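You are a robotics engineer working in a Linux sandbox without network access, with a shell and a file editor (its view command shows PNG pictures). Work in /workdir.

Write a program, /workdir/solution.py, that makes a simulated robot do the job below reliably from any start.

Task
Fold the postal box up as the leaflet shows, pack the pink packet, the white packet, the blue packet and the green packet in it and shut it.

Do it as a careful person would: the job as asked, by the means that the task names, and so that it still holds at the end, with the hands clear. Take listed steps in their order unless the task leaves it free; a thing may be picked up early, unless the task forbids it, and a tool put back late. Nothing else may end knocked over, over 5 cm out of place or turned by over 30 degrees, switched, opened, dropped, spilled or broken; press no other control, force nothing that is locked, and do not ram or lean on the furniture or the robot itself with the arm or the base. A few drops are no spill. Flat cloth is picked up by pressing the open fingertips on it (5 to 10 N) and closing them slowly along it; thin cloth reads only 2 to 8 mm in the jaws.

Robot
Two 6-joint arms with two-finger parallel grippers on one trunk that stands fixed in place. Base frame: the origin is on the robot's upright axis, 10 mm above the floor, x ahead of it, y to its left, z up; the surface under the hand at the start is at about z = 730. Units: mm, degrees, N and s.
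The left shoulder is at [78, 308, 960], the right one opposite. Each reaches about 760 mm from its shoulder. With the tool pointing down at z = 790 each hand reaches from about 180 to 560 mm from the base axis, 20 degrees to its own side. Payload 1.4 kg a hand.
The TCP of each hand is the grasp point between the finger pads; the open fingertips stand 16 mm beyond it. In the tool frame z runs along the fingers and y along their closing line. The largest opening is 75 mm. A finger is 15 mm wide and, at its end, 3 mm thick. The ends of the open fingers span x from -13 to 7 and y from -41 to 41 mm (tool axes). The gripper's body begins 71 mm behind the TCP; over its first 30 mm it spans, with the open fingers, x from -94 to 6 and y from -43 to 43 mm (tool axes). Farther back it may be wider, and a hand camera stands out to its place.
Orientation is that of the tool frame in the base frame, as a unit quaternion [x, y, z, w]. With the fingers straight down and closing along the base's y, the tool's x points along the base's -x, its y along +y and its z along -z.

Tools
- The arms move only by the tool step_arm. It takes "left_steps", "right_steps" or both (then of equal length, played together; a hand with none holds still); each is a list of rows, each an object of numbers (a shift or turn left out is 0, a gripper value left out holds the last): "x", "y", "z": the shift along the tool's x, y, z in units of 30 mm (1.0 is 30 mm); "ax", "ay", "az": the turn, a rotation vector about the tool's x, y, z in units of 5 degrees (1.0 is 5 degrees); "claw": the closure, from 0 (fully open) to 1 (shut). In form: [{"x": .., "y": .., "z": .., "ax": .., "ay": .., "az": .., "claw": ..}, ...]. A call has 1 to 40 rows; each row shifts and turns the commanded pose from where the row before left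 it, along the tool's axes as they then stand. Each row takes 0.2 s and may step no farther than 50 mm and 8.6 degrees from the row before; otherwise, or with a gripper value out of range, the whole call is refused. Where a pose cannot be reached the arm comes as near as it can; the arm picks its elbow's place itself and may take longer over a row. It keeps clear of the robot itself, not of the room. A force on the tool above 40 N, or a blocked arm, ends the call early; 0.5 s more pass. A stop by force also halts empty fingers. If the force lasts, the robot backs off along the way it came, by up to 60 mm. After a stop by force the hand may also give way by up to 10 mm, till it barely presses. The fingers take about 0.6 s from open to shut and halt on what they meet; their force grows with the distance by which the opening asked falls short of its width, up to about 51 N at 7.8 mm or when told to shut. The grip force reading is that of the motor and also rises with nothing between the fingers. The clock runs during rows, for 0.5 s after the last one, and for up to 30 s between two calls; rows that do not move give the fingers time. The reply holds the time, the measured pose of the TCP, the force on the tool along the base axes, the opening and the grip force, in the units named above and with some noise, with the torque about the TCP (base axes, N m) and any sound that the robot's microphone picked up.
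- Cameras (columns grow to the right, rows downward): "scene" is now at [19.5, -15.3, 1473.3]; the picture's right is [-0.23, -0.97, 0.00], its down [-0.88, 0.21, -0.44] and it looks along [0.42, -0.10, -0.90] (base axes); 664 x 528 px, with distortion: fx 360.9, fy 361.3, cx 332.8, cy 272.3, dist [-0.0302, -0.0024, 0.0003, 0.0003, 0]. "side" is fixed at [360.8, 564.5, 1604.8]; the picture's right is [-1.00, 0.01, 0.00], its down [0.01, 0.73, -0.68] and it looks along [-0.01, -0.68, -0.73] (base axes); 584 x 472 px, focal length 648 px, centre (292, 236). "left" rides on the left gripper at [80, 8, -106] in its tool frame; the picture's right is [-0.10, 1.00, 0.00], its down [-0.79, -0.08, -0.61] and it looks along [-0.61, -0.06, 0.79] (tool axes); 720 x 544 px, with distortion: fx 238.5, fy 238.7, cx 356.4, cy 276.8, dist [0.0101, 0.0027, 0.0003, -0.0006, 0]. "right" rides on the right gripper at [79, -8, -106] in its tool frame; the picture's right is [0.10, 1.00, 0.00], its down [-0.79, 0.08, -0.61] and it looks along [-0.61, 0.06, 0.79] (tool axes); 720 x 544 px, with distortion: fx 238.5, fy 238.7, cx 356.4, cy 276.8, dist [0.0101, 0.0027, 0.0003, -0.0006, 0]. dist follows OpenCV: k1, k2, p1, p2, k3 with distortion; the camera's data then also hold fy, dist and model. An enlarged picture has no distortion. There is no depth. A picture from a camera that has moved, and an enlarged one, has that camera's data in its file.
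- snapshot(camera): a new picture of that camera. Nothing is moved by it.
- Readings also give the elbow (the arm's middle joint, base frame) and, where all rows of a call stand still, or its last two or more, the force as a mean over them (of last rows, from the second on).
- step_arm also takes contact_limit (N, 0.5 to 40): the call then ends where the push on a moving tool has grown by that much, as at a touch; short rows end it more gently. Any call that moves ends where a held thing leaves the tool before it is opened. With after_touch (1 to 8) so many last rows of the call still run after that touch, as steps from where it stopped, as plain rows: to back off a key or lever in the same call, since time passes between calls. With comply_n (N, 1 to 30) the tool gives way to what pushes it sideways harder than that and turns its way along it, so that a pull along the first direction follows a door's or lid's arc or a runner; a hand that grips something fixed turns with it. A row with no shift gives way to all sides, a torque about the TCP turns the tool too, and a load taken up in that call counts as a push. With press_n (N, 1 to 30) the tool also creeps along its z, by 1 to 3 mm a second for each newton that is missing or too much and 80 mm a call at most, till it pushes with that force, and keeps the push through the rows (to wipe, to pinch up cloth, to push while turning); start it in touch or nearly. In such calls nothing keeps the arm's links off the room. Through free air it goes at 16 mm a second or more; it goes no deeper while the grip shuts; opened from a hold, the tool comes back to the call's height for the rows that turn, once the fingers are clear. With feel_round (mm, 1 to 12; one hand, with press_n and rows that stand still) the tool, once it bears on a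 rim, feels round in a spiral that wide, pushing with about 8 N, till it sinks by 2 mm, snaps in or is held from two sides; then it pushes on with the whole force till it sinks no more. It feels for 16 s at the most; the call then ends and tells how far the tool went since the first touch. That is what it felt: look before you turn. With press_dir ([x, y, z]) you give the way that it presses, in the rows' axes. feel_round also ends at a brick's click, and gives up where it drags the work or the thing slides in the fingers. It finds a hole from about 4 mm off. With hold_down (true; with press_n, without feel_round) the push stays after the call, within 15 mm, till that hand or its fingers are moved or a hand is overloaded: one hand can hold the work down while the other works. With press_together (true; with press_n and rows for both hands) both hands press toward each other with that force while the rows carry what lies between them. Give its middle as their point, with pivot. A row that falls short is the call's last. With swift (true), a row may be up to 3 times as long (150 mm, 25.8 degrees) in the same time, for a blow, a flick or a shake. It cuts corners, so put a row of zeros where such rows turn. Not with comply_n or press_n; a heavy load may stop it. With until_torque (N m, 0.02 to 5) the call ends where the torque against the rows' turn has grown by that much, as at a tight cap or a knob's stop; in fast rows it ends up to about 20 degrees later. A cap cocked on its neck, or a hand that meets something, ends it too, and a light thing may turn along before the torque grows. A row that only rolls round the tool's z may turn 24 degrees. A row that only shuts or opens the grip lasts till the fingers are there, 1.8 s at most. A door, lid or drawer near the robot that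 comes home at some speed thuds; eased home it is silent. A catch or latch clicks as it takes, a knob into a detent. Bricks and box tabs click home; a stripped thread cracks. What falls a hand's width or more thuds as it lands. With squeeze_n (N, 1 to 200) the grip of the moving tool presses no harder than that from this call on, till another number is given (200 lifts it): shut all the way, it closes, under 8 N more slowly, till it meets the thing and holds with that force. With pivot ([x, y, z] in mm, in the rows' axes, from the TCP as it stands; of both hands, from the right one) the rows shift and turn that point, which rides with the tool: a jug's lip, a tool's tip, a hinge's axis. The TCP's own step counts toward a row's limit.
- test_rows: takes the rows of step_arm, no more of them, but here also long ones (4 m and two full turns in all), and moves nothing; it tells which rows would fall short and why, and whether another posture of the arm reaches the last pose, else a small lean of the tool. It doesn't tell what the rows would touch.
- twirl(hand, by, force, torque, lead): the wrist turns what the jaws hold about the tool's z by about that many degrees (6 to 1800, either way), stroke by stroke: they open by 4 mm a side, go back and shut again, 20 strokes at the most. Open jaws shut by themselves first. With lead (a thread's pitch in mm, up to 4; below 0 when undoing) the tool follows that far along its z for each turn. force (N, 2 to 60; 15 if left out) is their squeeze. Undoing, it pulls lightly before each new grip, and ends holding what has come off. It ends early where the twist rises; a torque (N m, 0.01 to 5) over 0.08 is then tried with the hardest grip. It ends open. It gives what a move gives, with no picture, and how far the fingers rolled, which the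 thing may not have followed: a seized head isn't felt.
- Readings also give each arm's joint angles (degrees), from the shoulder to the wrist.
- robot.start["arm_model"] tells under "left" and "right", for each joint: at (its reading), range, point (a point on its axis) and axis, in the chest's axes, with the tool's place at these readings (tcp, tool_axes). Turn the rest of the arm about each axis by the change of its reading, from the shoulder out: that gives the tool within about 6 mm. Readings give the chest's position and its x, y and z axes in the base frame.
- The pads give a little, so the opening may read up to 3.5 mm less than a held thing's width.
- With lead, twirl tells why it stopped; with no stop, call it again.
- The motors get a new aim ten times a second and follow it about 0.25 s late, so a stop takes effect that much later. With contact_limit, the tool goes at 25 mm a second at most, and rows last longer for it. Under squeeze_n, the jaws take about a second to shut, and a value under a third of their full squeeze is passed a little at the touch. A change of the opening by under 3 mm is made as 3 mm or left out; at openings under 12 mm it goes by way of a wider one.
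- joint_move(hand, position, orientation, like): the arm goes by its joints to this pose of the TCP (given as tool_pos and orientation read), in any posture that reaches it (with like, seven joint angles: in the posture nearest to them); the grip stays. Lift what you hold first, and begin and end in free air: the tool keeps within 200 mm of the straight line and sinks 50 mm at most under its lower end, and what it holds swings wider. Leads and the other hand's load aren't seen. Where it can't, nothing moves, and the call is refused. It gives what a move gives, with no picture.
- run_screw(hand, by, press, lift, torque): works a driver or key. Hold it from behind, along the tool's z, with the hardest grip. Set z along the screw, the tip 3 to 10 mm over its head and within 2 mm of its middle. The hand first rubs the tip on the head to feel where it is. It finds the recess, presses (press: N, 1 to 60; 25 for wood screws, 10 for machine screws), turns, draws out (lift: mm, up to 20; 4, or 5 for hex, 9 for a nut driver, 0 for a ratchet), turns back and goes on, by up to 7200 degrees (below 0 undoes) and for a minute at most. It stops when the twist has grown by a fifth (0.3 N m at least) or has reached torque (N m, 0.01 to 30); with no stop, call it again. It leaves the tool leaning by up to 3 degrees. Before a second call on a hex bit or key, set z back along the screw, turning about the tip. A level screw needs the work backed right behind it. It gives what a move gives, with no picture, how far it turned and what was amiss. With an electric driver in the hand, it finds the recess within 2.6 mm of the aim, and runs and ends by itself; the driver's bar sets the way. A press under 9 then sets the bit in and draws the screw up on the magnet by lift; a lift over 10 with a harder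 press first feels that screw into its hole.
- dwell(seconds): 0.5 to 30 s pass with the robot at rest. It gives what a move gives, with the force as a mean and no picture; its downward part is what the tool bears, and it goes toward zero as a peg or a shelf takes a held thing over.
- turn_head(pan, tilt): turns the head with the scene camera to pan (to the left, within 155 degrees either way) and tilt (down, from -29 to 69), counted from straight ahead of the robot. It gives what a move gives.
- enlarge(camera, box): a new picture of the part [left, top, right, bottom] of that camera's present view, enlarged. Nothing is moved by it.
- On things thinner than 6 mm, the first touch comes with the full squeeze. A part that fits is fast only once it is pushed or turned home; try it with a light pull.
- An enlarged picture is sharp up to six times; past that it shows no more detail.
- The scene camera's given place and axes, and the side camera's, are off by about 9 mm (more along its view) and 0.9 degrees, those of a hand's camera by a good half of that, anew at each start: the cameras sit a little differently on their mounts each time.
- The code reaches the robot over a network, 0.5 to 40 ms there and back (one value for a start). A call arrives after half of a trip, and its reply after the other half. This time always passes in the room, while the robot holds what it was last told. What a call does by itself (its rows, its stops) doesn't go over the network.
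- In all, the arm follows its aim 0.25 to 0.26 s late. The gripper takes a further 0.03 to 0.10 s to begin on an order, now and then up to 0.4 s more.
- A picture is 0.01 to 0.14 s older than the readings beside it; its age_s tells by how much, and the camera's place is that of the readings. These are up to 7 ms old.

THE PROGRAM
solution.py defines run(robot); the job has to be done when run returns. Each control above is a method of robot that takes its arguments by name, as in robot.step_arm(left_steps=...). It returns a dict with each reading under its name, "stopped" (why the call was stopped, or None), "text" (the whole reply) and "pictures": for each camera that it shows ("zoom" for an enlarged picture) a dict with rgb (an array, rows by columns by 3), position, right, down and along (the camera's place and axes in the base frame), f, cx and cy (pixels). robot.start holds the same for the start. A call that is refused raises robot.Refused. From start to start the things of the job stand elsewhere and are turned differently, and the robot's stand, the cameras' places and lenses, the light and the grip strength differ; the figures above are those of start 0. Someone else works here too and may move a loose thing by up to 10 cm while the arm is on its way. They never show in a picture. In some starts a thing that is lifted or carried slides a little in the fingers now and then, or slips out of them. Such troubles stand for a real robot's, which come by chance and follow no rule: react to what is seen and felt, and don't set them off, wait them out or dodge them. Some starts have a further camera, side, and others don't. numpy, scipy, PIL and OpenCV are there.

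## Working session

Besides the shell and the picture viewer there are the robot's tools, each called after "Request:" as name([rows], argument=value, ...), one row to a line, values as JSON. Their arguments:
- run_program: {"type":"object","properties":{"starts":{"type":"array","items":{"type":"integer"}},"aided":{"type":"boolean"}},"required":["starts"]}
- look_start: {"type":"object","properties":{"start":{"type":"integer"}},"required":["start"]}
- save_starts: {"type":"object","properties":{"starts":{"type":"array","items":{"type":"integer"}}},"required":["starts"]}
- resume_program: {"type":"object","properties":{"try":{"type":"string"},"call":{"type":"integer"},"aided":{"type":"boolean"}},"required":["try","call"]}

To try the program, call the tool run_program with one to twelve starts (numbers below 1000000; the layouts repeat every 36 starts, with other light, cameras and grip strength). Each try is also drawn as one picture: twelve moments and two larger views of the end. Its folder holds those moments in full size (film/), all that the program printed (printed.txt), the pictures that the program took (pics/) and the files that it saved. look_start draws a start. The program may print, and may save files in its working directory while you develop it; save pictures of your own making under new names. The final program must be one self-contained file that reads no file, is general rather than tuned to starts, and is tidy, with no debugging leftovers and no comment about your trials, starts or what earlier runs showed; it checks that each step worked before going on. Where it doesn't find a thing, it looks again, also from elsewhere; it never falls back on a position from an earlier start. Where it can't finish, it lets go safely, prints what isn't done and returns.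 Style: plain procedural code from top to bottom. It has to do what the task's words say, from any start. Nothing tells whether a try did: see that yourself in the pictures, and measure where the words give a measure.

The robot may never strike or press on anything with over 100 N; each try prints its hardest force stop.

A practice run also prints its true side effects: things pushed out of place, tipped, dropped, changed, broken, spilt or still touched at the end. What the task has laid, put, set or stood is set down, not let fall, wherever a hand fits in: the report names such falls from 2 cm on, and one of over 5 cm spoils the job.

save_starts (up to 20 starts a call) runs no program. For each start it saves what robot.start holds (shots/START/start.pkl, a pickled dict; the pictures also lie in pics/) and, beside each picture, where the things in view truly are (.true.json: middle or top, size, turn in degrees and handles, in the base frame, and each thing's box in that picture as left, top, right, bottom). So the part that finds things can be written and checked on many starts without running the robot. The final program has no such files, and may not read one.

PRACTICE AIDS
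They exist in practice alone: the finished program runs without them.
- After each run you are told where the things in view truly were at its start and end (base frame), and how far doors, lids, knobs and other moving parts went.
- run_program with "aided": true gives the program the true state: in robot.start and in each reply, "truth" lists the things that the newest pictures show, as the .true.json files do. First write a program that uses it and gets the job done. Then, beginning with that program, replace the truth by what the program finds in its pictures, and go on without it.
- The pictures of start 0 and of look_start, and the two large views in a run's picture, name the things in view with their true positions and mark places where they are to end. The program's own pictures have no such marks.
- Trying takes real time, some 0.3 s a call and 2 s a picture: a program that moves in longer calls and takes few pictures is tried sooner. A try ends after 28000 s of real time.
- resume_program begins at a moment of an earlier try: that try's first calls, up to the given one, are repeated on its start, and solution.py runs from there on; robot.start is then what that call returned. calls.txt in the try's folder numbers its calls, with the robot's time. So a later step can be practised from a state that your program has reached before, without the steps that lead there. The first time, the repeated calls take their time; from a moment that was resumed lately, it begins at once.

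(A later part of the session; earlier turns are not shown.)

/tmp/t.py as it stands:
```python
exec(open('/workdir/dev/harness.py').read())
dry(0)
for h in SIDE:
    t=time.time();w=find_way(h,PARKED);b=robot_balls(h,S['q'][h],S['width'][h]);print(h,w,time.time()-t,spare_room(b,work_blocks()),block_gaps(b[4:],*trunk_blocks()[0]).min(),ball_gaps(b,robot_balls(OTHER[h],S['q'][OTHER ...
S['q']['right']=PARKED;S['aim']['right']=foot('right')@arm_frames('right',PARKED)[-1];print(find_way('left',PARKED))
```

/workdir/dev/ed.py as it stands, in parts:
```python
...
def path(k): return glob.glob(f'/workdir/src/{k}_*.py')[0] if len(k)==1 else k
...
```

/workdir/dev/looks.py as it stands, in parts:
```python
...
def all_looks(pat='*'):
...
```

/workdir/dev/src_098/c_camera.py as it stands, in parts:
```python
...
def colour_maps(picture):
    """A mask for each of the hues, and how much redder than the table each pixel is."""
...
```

```bash
cd /workdir; dev/s 103
```

```text
103_start57 blank 92 leaflet [787 -182 -77] 127 cal left 11 22 cal right 11 30 moved [-0 0 -0] place[547 -265 79] 16 liftR24 RS 4; place[547 -265 79] 15 liftR24 RS 13; place[549 -265 79] 13 liftR22 RS 19; place[553 -266 79] 13 liftR22 RS 23; place[556 -266 79] 11 liftR19 RS 26; place[556 -266 79] 4 liftR13 RS 30; place[560 -267 79] 4 liftR12 RS 32; place[563 -269 78] 0 liftR9 RS 36; place[566 -270 78] 11 nipR19 RS 54; place[490 -210 42] 38 tow RS 54; tow RS 55; tow RS 55; tow RS 54; nipR58 RS 75; nipR59 RS 81; liftR56 LS 12; liftR56 LS 22; liftR56 LS 30; liftR58 LS 40; nipR58 LS 62; nipR59 LS 82; <0@450 665s>
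 place[430 -210 102] 25 aside white [381 -48 1] right [440 -660 -43] 58 there white [0 -0 -0] grip white right 57 41 put white 41 [-342 -309 2] [-337 -309 5] tow LS 82; pushL45 LFE 77;  pushL44 RFE 4; pushL46 RFE 8; pushL47 RFE 79;  pushR30 LBE 78;  pushR43 RBE 84; <4@611 982s>
 LS 84; RS 81; liftR51 ; pushL29 front 48 top 3/9 inner 20/12; place[450 -170 48] 17 tow  LS 83; leadL29 front 38 top 46/54 inner 19/11; place[430 -70 102] 34 aside pink [441 50 168] right [550 -530 -25] 45 there pink [6 1 -177] grip pink right 44 43 put pink 43 [-206 -320 4] [-200 -321 8] tow  RS 81; rollL49 STOPPED@752 stopped in row 3 left hand: the force on the tool passed its limit at 40 N the readings ar front 106/78 top 78/50 inner 102/74 LBE 91/77 ERR[-516.8 300. -27.5]@763 low-0.38,1.00; front 108/77 top 78/50 inner 102/74 LBE 84/77 ERR[-287. 480.1 -59.]@765 low0.09,1.00; front 94/76 top 78/51 inner 102/74 LBE 85/77 ERR[-260.3 488. -45.8]@767 low0.10,1.00; GIVEUP@768 the box is not to be made out
103_start60 blank 47 leaflet [291 -454 -143] 99 leaflet [292 -454 -143] 104 leaflet [876 24 -148] 91 cal left 10 28 cal right 10 24 moved [1 0 -0] liftR54 LS 14 low0.46,1.00; LS 13 low0.46,1.00; LS 13 low0.46,1.00; liftR54 LS 24 low0.47,1.00; LS 21/25 low0.47,1.00; LS 20/25 low0.47,1.00; liftR54 LS 41/37 low0.47,1.00; LS 40 low0.46,1.00; LS 41/37 low0.46,1.00; nipR34 LS 58 low0.46,1.00; LS 58 low0.46,1.00; LS 57 low0.46,1.00; nipR29 LS 78 low0.47,1.00; LS 78 low0.47,1.00; LS 79 low0.47,1.00; nipR54 LS 81 low0.47,1.00; LS 81 low0.47,1.00; LS 82 low0.47,1.00; place[330 -210 36] 15 aside white [517 -64 39] right [640 -260 3] 38 there white [1 1 0] grip white right 38 42 put white 23 [299 -36 69] [303 -269 6] aside white [515 -67 40] right [640 -260 3] 38 there white [1 2 -0] grip white right 38 41 put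 white 41 [300 -267 4] [303 -269 6] aside blue [517 -257 105] right [560 -80 23] 29 there blue [0 3 -0] grip blue right 29 45 put blue 45 [324 -71 4] [326 -70 6] aside green [572 -185 119] right [610 -170 13] 36 there green [-0 -1 -1] grip green right 36 42 put green 42 [322 -174 3] [323 -175 6] tow LS 81; liftR49 RS 16; liftR54 RS 27; liftR54 RS 39; nipR43 RS 57; nipR50 RS 77; nipR59 RS 80; <0@415 583s>
 pushR39 LFE 77;  pushL45 RFE 76;  pushR32 LBE 80;  place[470 -110 36] 10 aside pink [490 8 12] right [690 -340 -3] 12 there pink [-7 -0 -0] grip pink right 11 43 put pink 43 [217 -314 4] [218 -318 8] aside blue [558 -82 20] right [540 -280 2] -7 there blue [0 -0 1] grip blue right -7 46 put blue 46 [132 -176 11] [133 -179 14] aside green [607 -165 12] right [590 -370 -7] -25 there green [-0 -0 3] grip green right -25 41 put green 41 [117 -281 10] [119 -283 14] tow RS 81; pushL37 RBE 81; <4@558 931s>
 RS 81; place[390 -70 54] 40 tow RS 81; liftL47 inner 12; pushL32 front 46 inner 20; leadL28 front 28 top 50/54 inner 28/19;  RS 80; rollL40 STOPPED@677 stopped in row 3 left hand: the force on the tool passed its limit at 44 N the readings ar front 48 inner 36; rollL32 down 8.6 3.6 72.0 STOPPED@718 out of reach approached as far as the arm can: row 1 row 1: the arm cant take that pose fr front 88 top 78/70 inner 102/108; rail 15 [86 2 52] 70 rail 21 [85 0 50] 70 rail 27 [84 4 47] 70 <5@746 1261s>
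 place[530 -90 30] 38 tow  RS 89; liftR54  flap 15/4; liftR54 front 79/90 top 78/70 inner 102/107 flap 21 RS 89/83 LS 89/83; liftR50 front 64/90 top 63/70 inner 62/107 flap 34 RFE 98/90 LFE 96/90; nipR54 front 52/90 top 59/70 inner 51/107 flap 56 RFE 99/90 RBE 78/82 LFE 98/90; liftR39 front 49/90 top 59/70 inner 51/107 RFE 100/81 RW 0 LFE 102/90; liftR38 front 49/90 top 59/70 inner 51/107 RFE 102/81 RW 4 LFE 104/90; liftR30 front 49/90 top 59/70 inner 51/107 RFE 104/81 RW 17 LFE 104/90; liftR37 front 49/90 top 58/70 inner 50/107 RFE 104/81 RW 32 LFE 104/90; nipR54 front 49/90 top 58/70 inner 50/107 RFE 104/81 RW 70 LFE 102/90; nipR59 front 49/90 top 58/70 inner 50/107 RFE 104/81 RW 92 LFE 102/90; place[450 -30 54] 39 tow  RS 80; liftR58  LW 23/18; liftR58  LW 36/31; nipR59  LW 67; nipR59  LW 88; <6@1023 1656s>
 place[470 10 66] 17 tow  RS 81; leadR25  back 11 lid 4/-1; place[490 -10 54] -16 tow  lid 4/-1 RS 81; pushR-10  back 29 lid 1; <7@1093 1830s>
 there pink [-5 0 0] grip pink right 16 43 put pink 43 [-43 34 16] [-44 35 15]  there white [-0 1 0] grip white right 49 41 put white 41 [-46 -53 10] [-46 -52 6]  there blue [-5 4 1] grip blue right 21 49 put blue 49 [23 -54 12] [23 -51 13]  there green [-3 -1 179] grip green right 15 42 put green 42 [24 34 10] [24 35 6] <11@1145 1906s>
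 shutR28 front 33/49 inner 45/61 back 81/50 lid 12/42 flap 34/58 RFE 96/79 RW 101/93 LFE 88/95 LBE 87/81 ERR[-22. -1.5 -0.2]@1209; shutR40 front 37/49 top 60/52 inner 56/60 back 60/55 lid 39/45 flap 35/58 RFE 93/81 RBE 67/83 LFE 93/82 LBE 74/82 LW 91/69 ERR[-5.4 -1.3 -0.1]@1250; shutR41 STOPPED@1290 stopped in row 6 left hand: the force on the tool passed its limit at 58 N the readings ar front 37/49 top 60/42 inner 53/59 back 53 lid 45 flap 68 RFE 86/80 RBE 58/82 RW 101/93 LS 71/80 LFE 90/79 LBE 59/80 LW 91/31 ERR[-0.6 -2.6 -0.8]@1310; shutR37 front 45/50 top 60/51 inner 53/60 back 52 lid 43 flap 80/64 RFE 99/82 RBE 58/83 RW 101/93 LS 56/83 LFE 105/79 LBE 51/81 LW 91/31 ERR[-2.2 -3. -0.6]@1368; GIVEUP@1368 the lid does not stay shut
103_start72 blank 57 leaflet [390 -433 -141] 123 cal left 11 33 cal right 11 28 moved [0 0 0] liftR58 LS 20; liftR58 STOPPED@113 stopped in row 1 right hand: the force on the tool passed its limit at 40 N the readings a LS 36/25; nipR49 LS 41/36; LS 40/36; LS 40/36; nipR51 LS 60; LS 60; LS 60; nipR51 LS 83; LS 83; LS 84; liftR43 RS 18; RS 16; RS 16; liftR50 RS 28; liftR54 RS 40; nipR41 RS 60; RS 60; RS 59; nipR45 RS 79 LS 87/82; RS 79 LS 87/82; RS 79 LS 87/82; nipR56 RS 83 LS 87/82; RS 83 LS 87/82; RS 83 LS 87/82; <0@332 461s>
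 pushR36 LFE 1; LFE 1; LFE 1; pushR36 RS 79/84 LS 84/77 LFE 59 ERR[0.2 -3.2 1.4]@374; RS 79/84 LS 84/77 LFE 57 ERR[0.3 -3. 1.2]@376; RS 79/84 LS 84/77 LFE 57 ERR[0.2 -3. 1.3]@378; pushR41 RS 77/84 LS 81/71 LFE 81 ERR[-0.7 -5.1 1.4]@402; RS 77/84 LS 81/71 LFE 80 ERR[-0.5 -5.1 1.4]@404; RS 77/84 LS 81/71 LFE 84 ERR[0.6 -4.6 1.6]@406;  pushL44 RS 77/82 LS 78/71 ERR[0.9 -3.7 1.1]@430; RFE 114/4 LS 78/71 ERR[-0.3 -3.4 1.2]@432; RFE 114/4 LS 78/71 ERR[0.4 -3.2 1.1]@434;  place[450 -150 36] 26 aside green [558 -100 54] right [660 -230 6] 32 there green [-2 -3 -3] grip green right 32 41 put green 41 [370 -127 8] [370 -129 8] tow RFE 117/4 LS 85; pushR44 RFE 117/4 LBE 80;  pushL35 RFE 119/4 RBE 78; <4@505 788s>
 RFE 120/4 LS 84; RS 83; place[370 -190 36] 34 tow RS 82; liftR46 ; liftR49 STOPPED@565 stopped in row 4 right hand: the arm was blocked; the commanded pose is now the measured o ; pushL32 front 63/3 inner 17/31 RS 62/43 RFE 119/5 LS 69/83 LFE 90/83 LBE 64/80 ERR[39.5 15.7 3.5]@592; front 63/3 inner 19/30 RS 62/43 RFE 122/5 LS 60/83 LFE 87/83 LBE 49/80 ERR[40.8 16.8 3.8]@601; front 63/3 inner 19/30 RS 73/59 RFE 137/4 LS 63/83 LFE 88/82 LBE 34/80 ERR[41.6 14. 3.1]@611; leadL37 front 45/3 top 41/-2 inner 17 RS 73/59 RFE 141/4 LS 66/83 LFE 96/82 LBE 19/80 ERR[52.7 12.4 1.3]@633; front 43/3 top 41/-2 RS 69/59 RFE 147/5 LS 73/83 LFE 96/82 LBE 5/80 ERR[51.9 9.1 2.1]@642; front 43/2 top 42/-1 RS 68/59 RFE 147/0 LS 72/83 LFE 97/82 LBE 2/80 ERR[52.5 8.9 1.7]@653; rollL45 down 0.0 1.4 0.0 front 71/2 top 53/-0 inner 35/18 RS 88/59 RFE 90/0 LS 74/83 LFE 75/82 LBE 2/80 ERR[73.1 10.6 2.]@690; front 63/2 top 56/-0 inner 43/18 RS 84/59 RFE 88/0 LS 69/83 LFE 68/2 LBE 2/80 ERR[68.3 11.7 2.5]@699; rollL45 down 0.0 1.9 -4.6 front 78/2 top 78/-2 inner 102/14 RS 89/59 RFE 90/0 RBE 87/79 LS 89/83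 LFE 90/24 LBE 2/80 ERR[78.9 -0.8 0.8]@736; rollL15 down 0.0 1.4 -4.2 front 70/2 top 54/-2 inner 37/14 RS 90/58 RFE 90/0 RBE 88/79 LS 74/83 LFE 75/24 LBE 2/80 ERR[72.8 11.4 1.7]@771; front 64/2 top 54/-2 inner 39/14 RS 86/59 RFE 92/0 RBE 85/80 LS 70/83 LFE 66/23 LBE 2/80 ERR[68.1 12.2 2.5]@780; rollL25 down 0.0 1.2 -4.1 front 72/2 top 52/-2 inner 34/14 RS 89/59 RFE 93/0 RBE 87/80 LS 74/83 LFE 75/23 LBE 2/80 ERR[74.6 9.6 1.8]@817; GIVEUP@817 the front walls tabs do not lock
103_start76 blank 63 leaflet [554 -403 -148] 131 cal left 10 27 cal right 11 24 moved [-1 -1 0] liftR59 LS 13; liftR59 LS 22; liftR59 LS 31; nipR59 LS 41; nipR59 LS 61; nipR58 LS 84; place[470 -190 42] 25 aside white [529 -24 85] right [250 -640 -60] 54 there white [59 27 -1] aside white [509 28 84] right [250 -640 -60] 54 there white [6 3 -1] grip white right 54 41 put white 41 [-331 -310 5] [-333 -312 6] aside blue [601 -152 166] right [340 -710 -55] 48 there blue [-4 0 0] grip blue right 47 45 put blue 45 [-308 -423 5] [-309 -424 6] tow LS 84; liftR49 RS 18; liftR58 RS 28; liftR59 RS 40; nipR59 RS 57; nipR59 RS 78; nipR59 RS 81; <0@352 526s>
 place[370 -150 42] 29 tow LS 83; pushR39 LFE 56; pushL43 LFE 80;  pushL45 RFE 75;  pushR47 LBE 81;  place[510 -70 66] 30 tow [pink] RS 81; pushR45 RBE 81; <4@486 839s>
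 LS 84; RS 81; place[390 -170 60] 33 tow [pink] RS 81; liftR51 inner 11; liftR49 inner 19; pushL41 front 46 top 14/8 inner 19;  RS 80; leadL22 front 44 inner 17; rollL38 down 8.5 3.7 71.2 front 49 top 59/49 inner 51/64 RFE 96/82 LFE 99/82; rollL38 down 8.9 16.4 71.2 front 50 top 59/49 inner 51/64 RS 74/84 RFE 75/82 LS 74/84 LFE 75/82;  LS 85; rollL38 down 8.9 11.2 74.4 front 89 inner 102; heard: click click rail 15 [89 2 50] 80 <5@741 1345s>
 liftR30 flap 13/17; liftR27 flap 35; place[490 -90 66] 42 tow RS 89; nipR59 flap 41/37; nipR59 flap 56/52; liftR59 RW 2; liftR59 RW 15; liftR59 RW 27; liftR58 RW 38; nipR59 RW 43; nipR59 RW 77; nipR59 RW 92; liftR39 LW 1; liftR37 LW 2; liftR29 STOPPED@1007 stopped in row 4 right hand: the arm was blocked; the commanded pose is now the measured o LW 9; liftR57 LW 22; liftR58 LW 31/35; nipR59 LW 28/39; liftR59 LW 59; nipR59 LW 88; <6@1107 1876s>
 leadR33 back 9 lid 7; pushR19 back 30 lid 3; <7@1156 1963s>
 there pink [3 1 -0] grip pink left 42 43 put pink 43 [23 34 10] [24 35 8]  there white [-0 1 0] grip white right 47 41 put white 41 [-47 45 10] [-46 43 4]  there blue [-5 0 2] grip blue right 43 47 put blue 46 [23 -49 15] [23 -51 13]  place[470 -110 72] -106 draw green 28 [714 -65 10] [719 -123 17] there green [20 -3 1] place[470 -110 72] -106 draw green 28 [714 -65 10] [719 -123 17] there green [19 -4 0] place[470 -110 72] -106 draw green 28 [714 -65 10] [719 -123 17] there green [20 -7 -3] place[470 -110 72] -106 draw green 28 [714 -65 10] [718 -123 17] there green [19 -6 -1] place[470 -110 72] -106 draw green 28 [714 -65 11] [719 -123 17] there green [18 -5 -1] place[470 -110 72] -106 draw green 28 [715 -65 9] [719 -123 17] there green [20 -5 1] place[470 -110 72] -106 draw green 29 [714 -65 9] [719 -123 17] there green [19 -7 -1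] place[470 -110 72] -106 draw green 28 [714 -65 11] [719 -123 17] there green [19 -4 -0] place[470 -110 72] -106 draw green 28 [714 -65 10] [719 -123 17] there green [21 -5 1] place[470 -110 72] -106 draw green 28 [714 -65 10] [719 -123 17] there green [21 -5 0] GIVEUP@1236 the green packet is not in the box
```

```bash
cd /workdir; cat dev/t.py; grep -E "roll" runs/103_start57/o.txt runs/103_start60/o.txt runs/103_start76/o.txt | cut -c1-80
```

```text
# python3 dev/t.py run ckrun ck hand folds a b
exec(open('/workdir/dev/harness.py').read())
r,cr,ck,h,names,a,b=sys.argv[1:8]
P=lambda s:tuple(s.split(',')) if ',' in s else s
load(P(cr),ck)
R=lambda v:' '.join(f'{x:.0f}' for x in v)
for n,c,k,x in readlog(P(r)):
    f=truefolds(x.get('truth') or []);v=[f.get(a.replace('_',' '),np.nan) for a in names.split(',')];bx=truebox(x.get('truth') or [])
    if int(a)<=n<=int(b) and h+'_steps' in k:
        take_readings(x);B=S['T']@flat_pose(*bx[0][:2],bx[1]) if bx else S['box'];T=inv(B)@tip_pose(h)
        print(n,R(v),'| w',x[h+'_width'],round(x[h+'_finger_force']),'| F',R(S['box'][:3,:3].T@x[h+'_ft_force']),'| at',R(T[:3,3]),'y',R(T[:3,1]*57),'z',R(T[:3,2]*57),'| box',R(flat_numbers(inv(S['box'])@B)),bx and bx[2],(x["stopped"] or '')[30:60])
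runs/103_start57/o.txt:[733] roll left 49.1
runs/103_start60/o.txt:[657] roll left 40.4
runs/103_start60/o.txt:[688] roll left 32.5
runs/103_start60/o.txt:[746] DONE 5 roll the front wall over the ears 1261
runs/103_start76/o.txt:[610] roll left 38.1
runs/103_start76/o.txt:[645] roll left 38.1
runs/103_start76/o.txt:[693] roll left 38.1
runs/103_start76/o.txt:[741] DONE 5 roll the front wall over the ears 1345
```

```bash
cd /workdir && sed -i "s/,'y',R(T\[:3,1\]\*57),'z'/,'z'/" dev/t.py; python3 dev/t.py 103,57 103,57 733 left front,top,inner,left_front_ear,right_front_ear 742 762 | cut -c1-120; python3 dev/t.py 103,60 103,60 657 left front,top,inner,left_front_ear,right_front_ear 668 679| cut -c1-120
```

```text
742 48 58 11 78 80 | w 48.4 0 | F 4 5 3 | at 126 2 58 z -41 -1 -40 | box 1 -0 -1 0 
743 63 62 12 82 83 | w 48.4 0 | F 4 3 2 | at 101 2 60 z -41 -0 -40 | box 1 -0 -1 0 
745 79 56 12 89 87 | w 48.4 1 | F 7 5 2 | at 83 0 59 z -40 -1 -40 | box 0 -1 -1 0 
746 83 57 13 95 92 | w 48.4 0 | F 4 2 1 | at 80 1 58 z -35 -1 -45 | box 0 -1 -1 0 
748 83 65 17 99 95 | w 45.5 1 | F 5 5 4 | at 80 1 55 z -24 -1 -52 | box 0 -1 -1 0 
749 83 66 17 99 95 | w 45.5 1 | F 2 1 4 | at 79 1 54 z -25 -0 -51 | box 0 -1 -1 0 
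750 80 88 22 92 89 | w 45.5 1 | F 3 3 5 | at 84 2 43 z -10 0 -56 | box 0 -1 -1 0 
751 82 76 47 92 90 | w 45.2 0 | F 7 3 12 | at 83 1 39 z -2 1 -57 | box 0 -1 -1 0 
752 88 94 38 90 90 | w 42.6 2 | F -2 -2 -0 | at 72 7 7 z -1 1 -57 | box 2 -1 -1 0 the force on the tool passed i
753 85 73 59 89 89 | w 42.6 2 | F -1 -2 0 | at 73 7 6 z -1 1 -57 | box 1 -2 -1 0 
754 85 73 59 89 89 | w 42.6 3 | F -1 -1 0 | at 73 7 6 z -1 1 -57 | box 1 -2 -1 0 
755 80 58 67 89 89 | w 45.5 27 | F -4 -2 -12 | at 65 7 75 z 5 0 -57 | box 31 -6 -1 19 
758 80 55 74 89 89 | w 43.2 10 | F 1 -4 2 | at 73 16 318 z -0 -14 -55 | box 524 3 34 20 
668 70 59 21 84 84 | w 48.5 1 | F 6 -4 -1 | at 89 -6 60 z -36 -24 -37 | box 1 0 -0 0 
669 76 59 21 93 90 | w 48.5 1 | F 6 -6 0 | at 83 -6 60 z -32 -25 -41 | box 1 0 -0 0 
671 82 59 23 102 99 | w 45.6 1 | F 2 1 4 | at 79 -5 59 z -22 -24 -47 | box 1 0 -0 0 
672 84 59 24 104 101 | w 45.6 0 | F -1 10 5 | at 78 -5 57 z -23 -24 -47 | box 1 0 -0 0 
673 82 74 28 104 99 | w 45.6 2 | F -0 -6 5 | at 79 -4 50 z -10 -24 -51 | box 1 0 -0 0 
674 81 79 40 97 89 | w 42.7 0 | F 2 -5 10 | at 78 -4 43 z -3 -24 -52 | box 1 0 -0 0 
675 82 77 43 97 89 | w 42.5 0 | F 3 7 16 | at 76 -3 41 z 1 -24 -52 | box 1 0 -0 0 
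676 84 72 52 96 89 | w 42.7 0 | F 4 5 18 | at 72 -3 37 z 0 -23 -52 | box 1 0 -0 0 
677 87 70 66 89 89 | w 40.6 3 | F 1 1 2 | at 71 7 9 z -0 -23 -52 | box 2 -1 -0 0 the force on the tool passed i
678 87 70 66 89 89 | w 40.6 3 | F 1 0 2 | at 71 7 9 z -0 -23 -52 | box 2 -1 -0 0 the held thing left the tool; 
679 87 70 66 89 89 | w 40.6 3 | F -1 -2 1 | at 72 6 9 z -0 -23 -52 | box 2 -1 -0 0 
```

```bash
cd /workdir && cat dev/ov2.py | cut -c1-200; cat dev/t_folds.py | cut -c1-220; cat src/c_camera.py | sed -n '1,125p'
```

```text
from ov import *
ims=[]
for a in sys.argv[1:]:
    r,n,*at=a.split(',');d=[d for d in all_looks(r+'*') if d['n']==int(n)][0];at=list(map(int,at)) or (60,0,30)
    S.update(scene=d['scene'],box=d['box'],folds=dict(d['folds']),packets={});p=d['picture'];maps=colour_maps(p)
    card=maps["card"] - maps["table"] - maps["white"];edges=edge_map(p)-.3
    lk=lambda b,f:likeness(p,card,edges,pose_stack(inv(S['scene'])@b,f))
    S["box"], agreement = search_box(p, maps, flat_numbers(S["box"]) + grid((-20, 0, 20), (-20, 0, 20), (-6, 0, 6)));b0=S['box']
    fit_box(p,maps,[m for m in d['moved'] if m!='top']);tf={**d['folds'],**d['true']}
    r=differential_evolution(lambda x:-lk(d['truebox']@flat_pose(*x),tf),[(-6,6),(-6,6),(-1.5,1.5)],maxiter=15,popsize=8,polish=False,tol=0)
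    print(a,'search',flat_numbers(inv(d['truebox'])@b0),'found',flat_numbers(inv(d['truebox'])@S['box']),round(lk(S['box'],S['folds'])),'true',r.x,round(-r.fun))
    ims.append(overlay(d,S['folds'],S['box'],at,150,2))
cv2.imwrite('/tmp/a.png',np.vstack([np.hstack(ims[i:i+3]) for i in range(0,len(ims),3)])[...,::-1])
exec(open('/workdir/dev/harness.py').read())
sys.path.insert(0,'/workdir/dev')
from looks import all_looks
L=sum([all_looks(p) for p in sys.argv[1].split(',')],[])
errs={};t0=time.time()
for i,d in enumerate(L):
    S.update(scene=d['scene'],box=d['box'],folds=dict(d['folds']));p=d['picture'];maps=colour_maps(p)
    moved=[m for m in d['moved'] if m!='top']
    S["box"], agreement = search_box(p, maps, flat_numbers(S["box"]) + grid((-20, 0, 20), (-20, 0, 20), (-6, 0, 6)))
    S['packets']={};fit_box(p,maps,moved)
    for k,v in zip('xyw',flat_numbers(inv(d['truebox'])@S['box'])): errs.setdefault(k,[]).append(v)
    tr=dict(d['true']);f=dict(S['folds'])
    for x in (tr,f): x['inner']=x.get('inner',0)+x.pop('top',0)
    for k in tr:
        if tr[k]>1 or f[k]>1 or k in moved: errs.setdefault(short(k)+'*'*(k in moved),[]).append(f[k]-tr[k])
    bad=[k for k in tr if abs(f[k]-tr[k])>4 and not ("front ear" in k and tr["front"]>85)]
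    if bad: print(i,d['run'],d['n'],' '.join(f"{short(k)}{'*'*(k in moved)} {d['folds'][k]:.0f}>{f[k]:.0f}/{tr[k]:.0f}" for k in bad))
print({k:f'{np.mean(v):.1f}±{np.std(v):.1f}' for k,v in errs.items()},(time.time()-t0)/len(L))
# ---------------------------------------------------------------- pictures

def stated_pose(picture):
    """The camera's pose in the base frame, as the robot states it."""
    m = shift(picture["position"])
    axes = np.array([picture["right"], picture["down"], picture["along"]]).T
    m[:3, :3] = Rotation.from_matrix(axes).as_matrix()
    return m


def to_pixels(picture, points):
    """Pixels of points that are given in the camera's frame."""
    z = np.maximum(points[..., 2], 1)
    x, y = points[..., 0] / z, points[..., 1] / z
    if picture.get("dist") is not None:
        k1, k2, p1, p2, k3 = picture["dist"]
        r = np.minimum(x * x + y * y, 4)
        g = 1 + k1 * r + k2 * r * r + k3 * r ** 3
        x, y = (x * g + 2 * p1 * x * y + p2 * (r + 2 * x * x), y * g + p1 * (r + 2 * y * y) + 2 * p2 * x * y)
    return np.stack([picture["cx"] + picture["f"] * x, picture["cy"] + picture.get("fy", picture["f"]) * y], -1) - 0.5


def sample(image, pixels):
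    """Image values at pixel positions of any shape; zero outside the image."""
    xy = np.clip(pixels, -1e4, 1e4).astype(np.float32)
    grid = xy.reshape(-1, xy.shape[-2], 2)
    values = cv2.remap(image, grid[..., 0], grid[..., 1], cv2.INTER_LINEAR)
    return values.reshape(xy.shape[:-1] + image.shape[2:])


# Log ratios of red to green and of green to blue, counted from the table's; tolerance; least log brightness.
HUES = {"table": (0, 0, 0.15, -1.3), "card": (0.44, 0.17, 0.18, -1.5), "white": (0.24, -0.15, 0.13, -0.1),
        "pink": (0.72, -0.3, 0.28, -1.5), "blue": (-0.2, -0.7, 0.45, -1.5), "green": (-0.6, 0.38, 0.48, -1.5)}


def colour_maps(picture):
    """A mask for each of the hues, and how much redder than the table each pixel is."""
    rgb = cv2.GaussianBlur(picture["rgb"].astype(np.float32), (0, 0), 0.8) + 2
    logs = np.log(np.dstack([rgb[..., :2] / rgb[..., 1:], rgb[..., 1]]))
    green = (logs[..., 1] - logs[..., 0] > 0.25) & (logs[..., 0] < -0.1) & (logs[..., 2] > 3)
    table = np.median(logs[green], 0) if green.mean() > 0.02 else np.float32([-0.25, 0.14, 4.4])
    red, yellow, light = np.moveaxis(logs - table, -1, 0)
    maps = {name: np.float32((np.hypot(red - a, yellow - b) < spread) & (light > least))
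            for name, (a, b, spread, least) in HUES.items()}
    return {**maps, "redness": rgb[..., 0] - np.exp(table[0]) * rgb[..., 1], "light": light}


def free_edges(poses):
    """Numbers of the edge frames that a camera at the origin sees against what lies beyond the box."""
    frames = poses[EDGE_PANEL] @ EDGES
    across = unit(np.cross(frames[:, :3, 0], frames[:, :3, 3]))
    across *= np.sign((across * frames[:, :3, 1]).sum(1))[:, None]
    return np.flatnonzero(np.all([np.isinf(panel_hits(poses, frames[:, :3, 3] + d * across)).all(0) for d in (2.5, 5, 8)], 0))


def trace_rim(picture, maps, poses, edges, reach):
    """Where card meets table near those edges. Gives their panels, their points in the flat blank, the pixels
    found and the outward normals there."""
    frames = poses[EDGE_PANEL[edges]] @ EDGES[edges]
    along, outward, normal, middle = np.moveaxis(frames[:, :3], -1, 0)
    half = -CARD / 2 * np.sign((middle * normal).sum(1))[:, None]
    points = middle + half * normal
    at = to_pixels(picture, points)
    out = unit((to_pixels(picture, points + along) - at)[:, ::-1] * [1, -1])
    out *= np.sign(((to_pixels(picture, points + outward) - at) * out).sum(1))[:, None]
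    thick = np.maximum(((to_pixels(picture, middle - half * normal) - at) * out).sum(1), 0)
    steps = np.arange(-reach, reach + 0.1, 0.5)
    n = out[:, None]
    line = at[:, None] + steps[:, None] * n
    drop = sample(maps["redness"], line - 0.75 * n) - sample(maps["redness"], line + 0.75 * n)
    fits = (sample(maps["card"], line - 2.5 * n) > 0.9) & (sample(maps["table"], line + (3 + thick[:, None, None]) * n) > 0.9)
    score = drop * fits * (1 - 0.5 * np.abs(steps) / reach)
    i = np.arange(len(at))
    j = np.clip(score.argmax(1), 1, len(steps) - 2)
    for _ in range(2):
        j = np.clip(j + (drop[i, j + 1] > drop[i, j]) - (drop[i, j - 1] > drop[i, j]).astype(int), 1, len(steps) - 2)
    peak = (drop[i, j + 1] - drop[i, j - 1]) / (2 * drop[i, j] - drop[i, j + 1] - drop[i, j - 1] + 1e-6)
    found = at + (steps[j] + 0.25 * np.clip(peak, -1, 1))[:, None] * out
    good = (score[i, j] > 1.5) & (points[:, 2] > 20)
    return EDGE_PANEL[edges][good], (EDGES[edges, :, 3] + half * (0, 0, 1, 0))[good], found[good], out[good]


def rim_errors(picture, poses, traced):
    panels, points, found, out = traced
    return ((to_pixels(picture, (poses[panels] @ points[..., None])[:, :3, 0]) - found) * out).sum(1)


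def fit_view(picture, view, reaches=(40, 30, 20, 12, 8, 5, 4)):
    """Refine view (box to camera) by the panels that still lie flat; also gives the rim that agrees with it."""
    maps, poses = colour_maps(picture), pose_stack(EYE, S["folds"])
    edges = free_edges(view @ poses)
    edges = edges[poses[EDGE_PANEL[edges], 2, 2] > 0.9995]
    for reach in reaches:
        traced = trace_rim(picture, maps, view @ poses, edges, reach)
        fit = least_squares(lambda x: np.r_[rim_errors(picture, motion(x) @ view @ poses, traced), x * reach / 40],
                            np.zeros(6), loss="cauchy", f_scale=reach / 8, max_nfev=15)
        view = motion(fit.x) @ view
    agree = np.abs(rim_errors(picture, view @ poses, traced)) < 0.7
    return view, tuple(part[agree] for part in traced)


def edge_map(picture):
    """How clearly an edge runs through each pixel, from 0 to 1."""
    logs = cv2.GaussianBlur(np.log(picture["rgb"].astype(np.float32) + 12), (0, 0), 0.8)
    steep = np.square(np.gradient(logs, axis=(0, 1))).sum(0).mean(2)
    return steep / (steep + 6 * np.median(steep) + 3e-4)


def likeness(picture, card, edges, poses):
    """How well panels at those poses (camera frame) match a picture: by the card they cover and the edges they show."""
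    cover = np.zeros(card.shape, np.uint8)
    for pose, outline in zip(poses, OUTLINES):
        layers = np.int32(16 * to_pixels(picture, carry(pose, outline)))
        cv2.polylines(cv2.fillPoly(cover, layers[:1], 1, shift=4), layers, True, 1, shift=4)
    frames = poses[EDGE_PANEL[CUT]] @ EDGES[CUT]
    frames = frames[(panel_hits(poses, frames[:, :3, 3]) > 0.996).all(0)]
    lines = cv2.morphologyEx(cover, cv2.MORPH_GRADIENT, None)
    cv2.polylines(lines, np.int32(16 * to_pixels(picture, carry(frames, [(-2, 0, 0), (2, 0, 0)]))), False, 1, 2, shift=4)
    return sum(weight * cv2.mean(values, mask)[0] * cv2.countNonZero(mask) for values, mask, weight in ((card, cover, 0.15), (edges, lines, 0.4)))


def hand_camera(hand, q, cal=None):
    """True pose of a hand's camera in the table frame."""
    cal = S["cal"][hand] if cal is None else cal
    return true_frames(hand, q, cal)[-1] @ S["mount"][hand] @ motion(cal[18:24])
```

```bash
cd /workdir && sed -n '125,196p' src/c_camera.py; cat dev/ov.py | cut -c1-250; cat > /tmp/a.py <<'E'
import sys;sys.path.insert(0,'/workdir/dev')
from ov import *
ims=[]
for r,n in (('103_start72',432),('103_start60',None)):
    L=all_looks(r+'*');d=[d for d in L if d['n']==n][0] if n else L[9]
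    p=d['picture'];m=colour_maps(p);g=np.uint8(255*(p['rgb']/255)**.6)
    ims.append(np.vstack([cv2.resize(x,(440,350),interpolation=cv2.INTER_AREA) for x in (g,np.uint8(255*np.dstack([m['card'],m['table']*.5,m['white']])))]))
cv2.imwrite('/tmp/a.png',np.hstack(ims)[...,::-1])
E
python3 /tmp/a.py
```

```text
    return true_frames(hand, q, cal)[-1] @ S["mount"][hand] @ motion(cal[18:24])


def fit_arm(hand, sights):
    """Calibrate an arm from (joint readings, picture, traced rim, panel poses) of several views."""
    qs = np.array([sight[0] for sight in sights])

    def errors(x):
        cameras = inv(hand_camera(hand, qs + np.c_[x[24:] * 0.12, np.zeros((len(qs), 5))],
                                  CAL_MEAN + CAL_SPREAD * x[:24]))
        return np.concatenate([rim_errors(picture, camera @ poses, traced) / 0.6
                               for camera, (_, picture, traced, poses) in zip(cameras, sights)] + [x])

    fit = least_squares(errors, np.r_[(S["cal"][hand] - CAL_MEAN) / CAL_SPREAD, np.zeros(len(qs))], method="lm")
    S["cal"][hand] = CAL_MEAN + CAL_SPREAD * fit.x[:24]
    return 0.6 * np.sqrt(np.mean(fit.fun[:-len(fit.x)] ** 2))


# ---------------------------------------------------------------- finding things with the scene camera

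def search(picture, camera, layers, points, weights, guesses, spread):
    """The flat pose, near one of the guesses (x, y, yaw), at which the points best agree with the layers of a
    picture, each point having a weight for each layer. Also gives the agreement."""
    rng = np.random.default_rng(0)
    layers = np.atleast_3d(cv2.GaussianBlur(np.dstack(layers), (0, 0), 1))
    for shrink in 0.65 ** np.arange(8):
        scores = np.concatenate([
            sample(layers, to_pixels(picture, carry(inv(camera) @ flat_pose(*some.T), points))).reshape(len(some), -1)
            @ np.ravel(weights) for some in np.array_split(guesses, len(guesses) // 500 + 1)])
        best = guesses[np.argsort(-scores)[:12]]
        guesses = np.vstack([best, *best + rng.normal(size=(25, len(best), 3)) * spread * shrink])
    return flat_pose(*best[0]), scores.max()


def search_box(picture, maps, guesses):
    points = grid(np.arange(-420, 250, 18), np.arange(-216, 217, 18), [CARD])
    view = inv(S["scene"]) @ S["box"]
    inside = np.isfinite(panel_hits(pose_stack(view, S["folds"]), carry(view, points))).any(0)
    near = ndimage.binary_dilation(inside.reshape(-1, 25), iterations=2).ravel()
    return search(picture, S["scene"], [maps["card"] - maps["table"]], points[near], (2 * inside[near] - 1) / near.sum(), guesses, (15, 15, 5))


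def search_packet(picture, camera, maps, name):
    """A packet is a block of its colour with a white label on top, and table or card around it."""
    half = np.array(PACKETS[name]) / 2
    points = grid(np.arange(-55, 56, 5), np.arange(-45, 46, 5), [half[2]])
    beyond = (np.abs(points[:, :2]) - half[:2]).max(1)
    label = (np.abs(points[:, :2]) < (17, 12)).all(1)
    body, ring = (beyond < 0) & ~label, (beyond > 3) & (beyond < 18)
    points[label, 2] *= 2
    weights = np.c_[body / body.sum() - ring / ring.sum(), 0.5 * label / label.sum(), ring / ring.sum() - body / body.sum()]
    spots = grid(np.arange(100, 900, 5), np.arange(-750, 750, 5), [half[2]]).reshape(160, 300, 3)
    ground = maps["table"] + maps["card"]
    steep = norm(spots - camera[:3, 3], axis=-1) < 1.9 * camera[2, 3]
    plan = steep * sample(maps[name], to_pixels(picture, carry(inv(camera), spots)))
    blob = (cv2.blur(plan, (11, 11)) - cv2.blur(plan, (25, 25)))[::2, ::2].ravel()
    guesses = np.vstack([grid([x], [y], np.arange(0, 180, 20)) for x, y, _ in spots[::2, ::2].reshape(-1, 3)[np.argsort(-blob)[:160]]])
    return search(picture, camera, [maps[name], maps["white"], ground], points, weights / 2.5, guesses, (4, 4, 9))


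def search_leaflet(picture, maps):
    """The leaflet is a board of 420 by 305 mm that stands near the blank, leans back and faces the robot."""
    points = grid(np.arange(-262.5, 263, 21), np.r_[-40, -25, -8, 8, 25, 40:300:35], [0])
    board = (np.abs(points[:, 0]) < 210) & (points[:, 1] > 0)
    points[points[:, 1] > 0] = carry(turn(0, 60), points[points[:, 1] > 0])
    guesses = grid(np.arange(150, 900, 35), np.arange(-750, 750, 35), np.arange(-150, -29, 12))
    guesses[:, 2] += np.degrees(np.arctan2(guesses[:, 1], guesses[:, 0]))
    weights = np.c_[1 - 2 * board, 0.3 * board, 2 * board] / np.where(board, board.sum(), (~board).sum())[:, None]
    drawings = np.minimum(cv2.blur(maps["card"], (25, 25)), cv2.blur(maps["white"], (25, 25)))
    from_box = cdist((flat_pose(*guesses.T) @ (0, 76, 0, 1))[:, :3], carry(S["box"], grid((-250, -80, 90), [0], [0]))).min(1)
    return search(picture, S["scene"], [maps["table"], maps["white"] + maps["card"], drawings], points, weights,
                  guesses[(from_box > 200) & (from_box < 600)], (15, 15, 5))
exec(open('/workdir/dev/harness.py').read())
sys.path.insert(0,'/workdir/dev')
from looks import all_looks
def overlay(d,folds,box,at,h=80,z=4):
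    p=d['picture'];view=inv(d['scene'])@box
    x,y=to_pixels(p,carry(view,at)).astype(int)
    im=np.pad(p['rgb'],((400,400),(400,400),(0,0)))[y+400-h:y+400+h,x+400-h:x+400+h]
    im=np.clip(cv2.resize(im,None,fx=z,fy=z,interpolation=cv2.INTER_CUBIC)*(140/np.median(im)),0,255).astype(np.uint8)
    poses=pose_stack(view,folds);fr=poses[EDGE_PANEL]@EDGES
    for dz,col in ((1.5,(255,0,0)),(-1.5,(0,0,255))):
        P=(fr@(0,0,dz,1))[:,:3];ok=(panel_hits(poses,P)>0.996).all(0)
        for u,v in ((to_pixels(p,P[ok])-(x-h,y-h)+.5)*z-.5): cv2.circle(im,(int(round(u)),int(round(v))),1,col,-1)
    return im
if __name__=='__main__':
    L=all_looks(sys.argv[1]);ims=[]
    for a in sys.argv[2:]:
        i,*at=map(int,a.split(','));d=L[i]
        S.update(scene=d['scene'],box=d['box'],folds={**d['folds'],**d['true']});p=d['picture'];maps=colour_maps(p)
        S["box"], agreement = search_box(p, maps, flat_numbers(S["box"]) + grid((-20, 0, 20), (-20, 0, 20), (-6, 0, 6)))
        fit_box(p,maps,(14,8,5,4));ims.append(overlay(d,S['folds'],S['box'],at))
    cv2.imwrite('/tmp/a.png',np.vstack([np.hstack(ims[i:i+3]) for i in range(0,len(ims),3)])[...,::-1])
```

View /tmp/a.png

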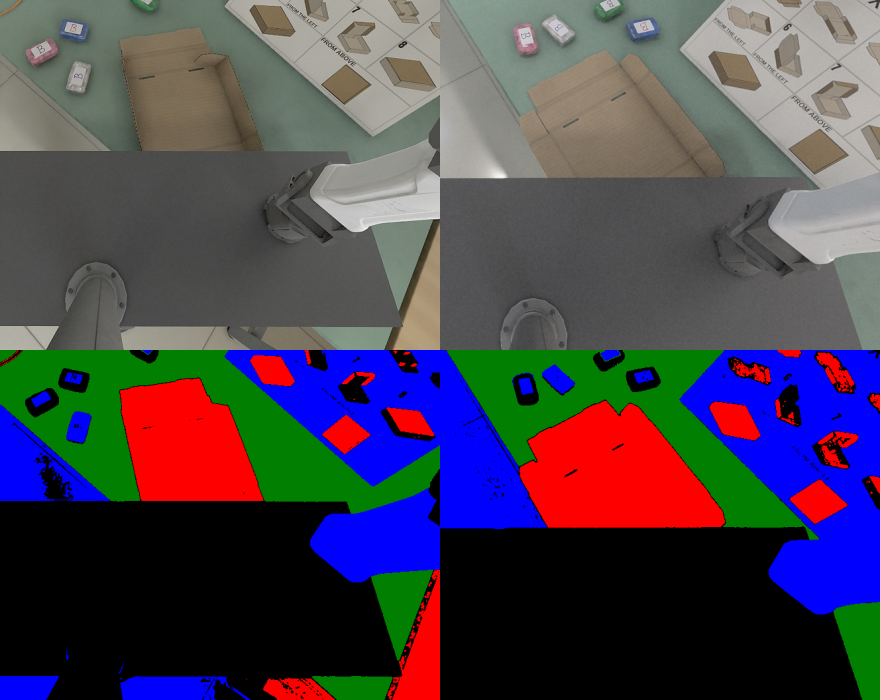

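```bash
cd /workdir && grep -E "push" runs/103_start57/o.txt | head -4 | tr '\n' ' '; grep -E "push" runs/103_start72/o.txt | head -4| tr '\n' ' ';grep -E "push" runs/103_start76/o.txt | head -2| tr '\n' ' '; ls runs/103_start57 | grep -E "ck_(4[89]|5[0-3])" | tr '\n' ' '; sed -i "s/,'| w',x\[h+'_width'\],round(x\[h+'_finger_force'\])/,*(['| w',x[h+'_width'],round(x[h+'_finger_force'])] if x[h+'_width']>.5 else [])/" dev/t.py; n=$(grep push runs/103_start57/o.txt | sed -n 2p | tr -d '[' | cut -d']' -f1); echo;  python3 dev/t.py 103,57 103,57 $n left right_front_ear,right_side $((n+7)) $((n+21))
```

```text
[472] push left 45.9 [496] push left 44.1 [519] push left 46.7 [542] push left 47.0 [332] push right 36.1 [356] push right 36.3 [379] push right 41.5 [407] push left 44.8 [362] push right 39.9 [382] push left 43.7 ck_496.pkl ck_519.pkl 
503 -0 81 | F 6 3 2 | at 119 123 34 z -33 -0 -47 | box 2 1 -1 0 
504 8 87 | F -3 -0 -2 | at 119 110 37 z -33 -1 -47 | box 2 1 -1 0 
505 11 93 | F 3 3 2 | at 119 105 39 z -33 -0 -46 | box 2 -0 -1 1 
506 16 98 | F 5 4 0 | at 119 99 37 z -32 1 -47 | box 2 -0 -1 0 
507 16 104 | F 8 5 2 | at 114 95 37 z -31 1 -48 | box 2 -0 -1 1 
508 14 112 | F 7 6 1 | at 99 93 40 z -32 0 -47 | box 1 -4 -2 1 
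509 12 114 | F 7 5 2 | at 89 93 42 z -32 0 -47 | box 0 -7 -2 1 
510 3 119 | F 8 4 2 | at 69 87 47 z -34 -1 -46 | box 0 -8 -2 0 
511 3 119 | F 8 4 2 | at 59 89 46 z -34 -2 -46 | box 0 -8 -2 0 
512 3 110 | F 4 1 2 | at 54 97 43 z -33 -2 -46 | box 0 -8 -2 0 
513 3 104 | F 1 0 2 | at 56 102 40 z -33 -1 -46 | box 0 -8 -2 0 
514 3 82 | F 0 1 -2 | at 83 93 99 z -32 -1 -47 | box 0 -8 -3 0 
517 nan 82 | F 3 -2 1 | at 707 60 310 z 7 -12 -55 | box 0 -8 -3 0 
```

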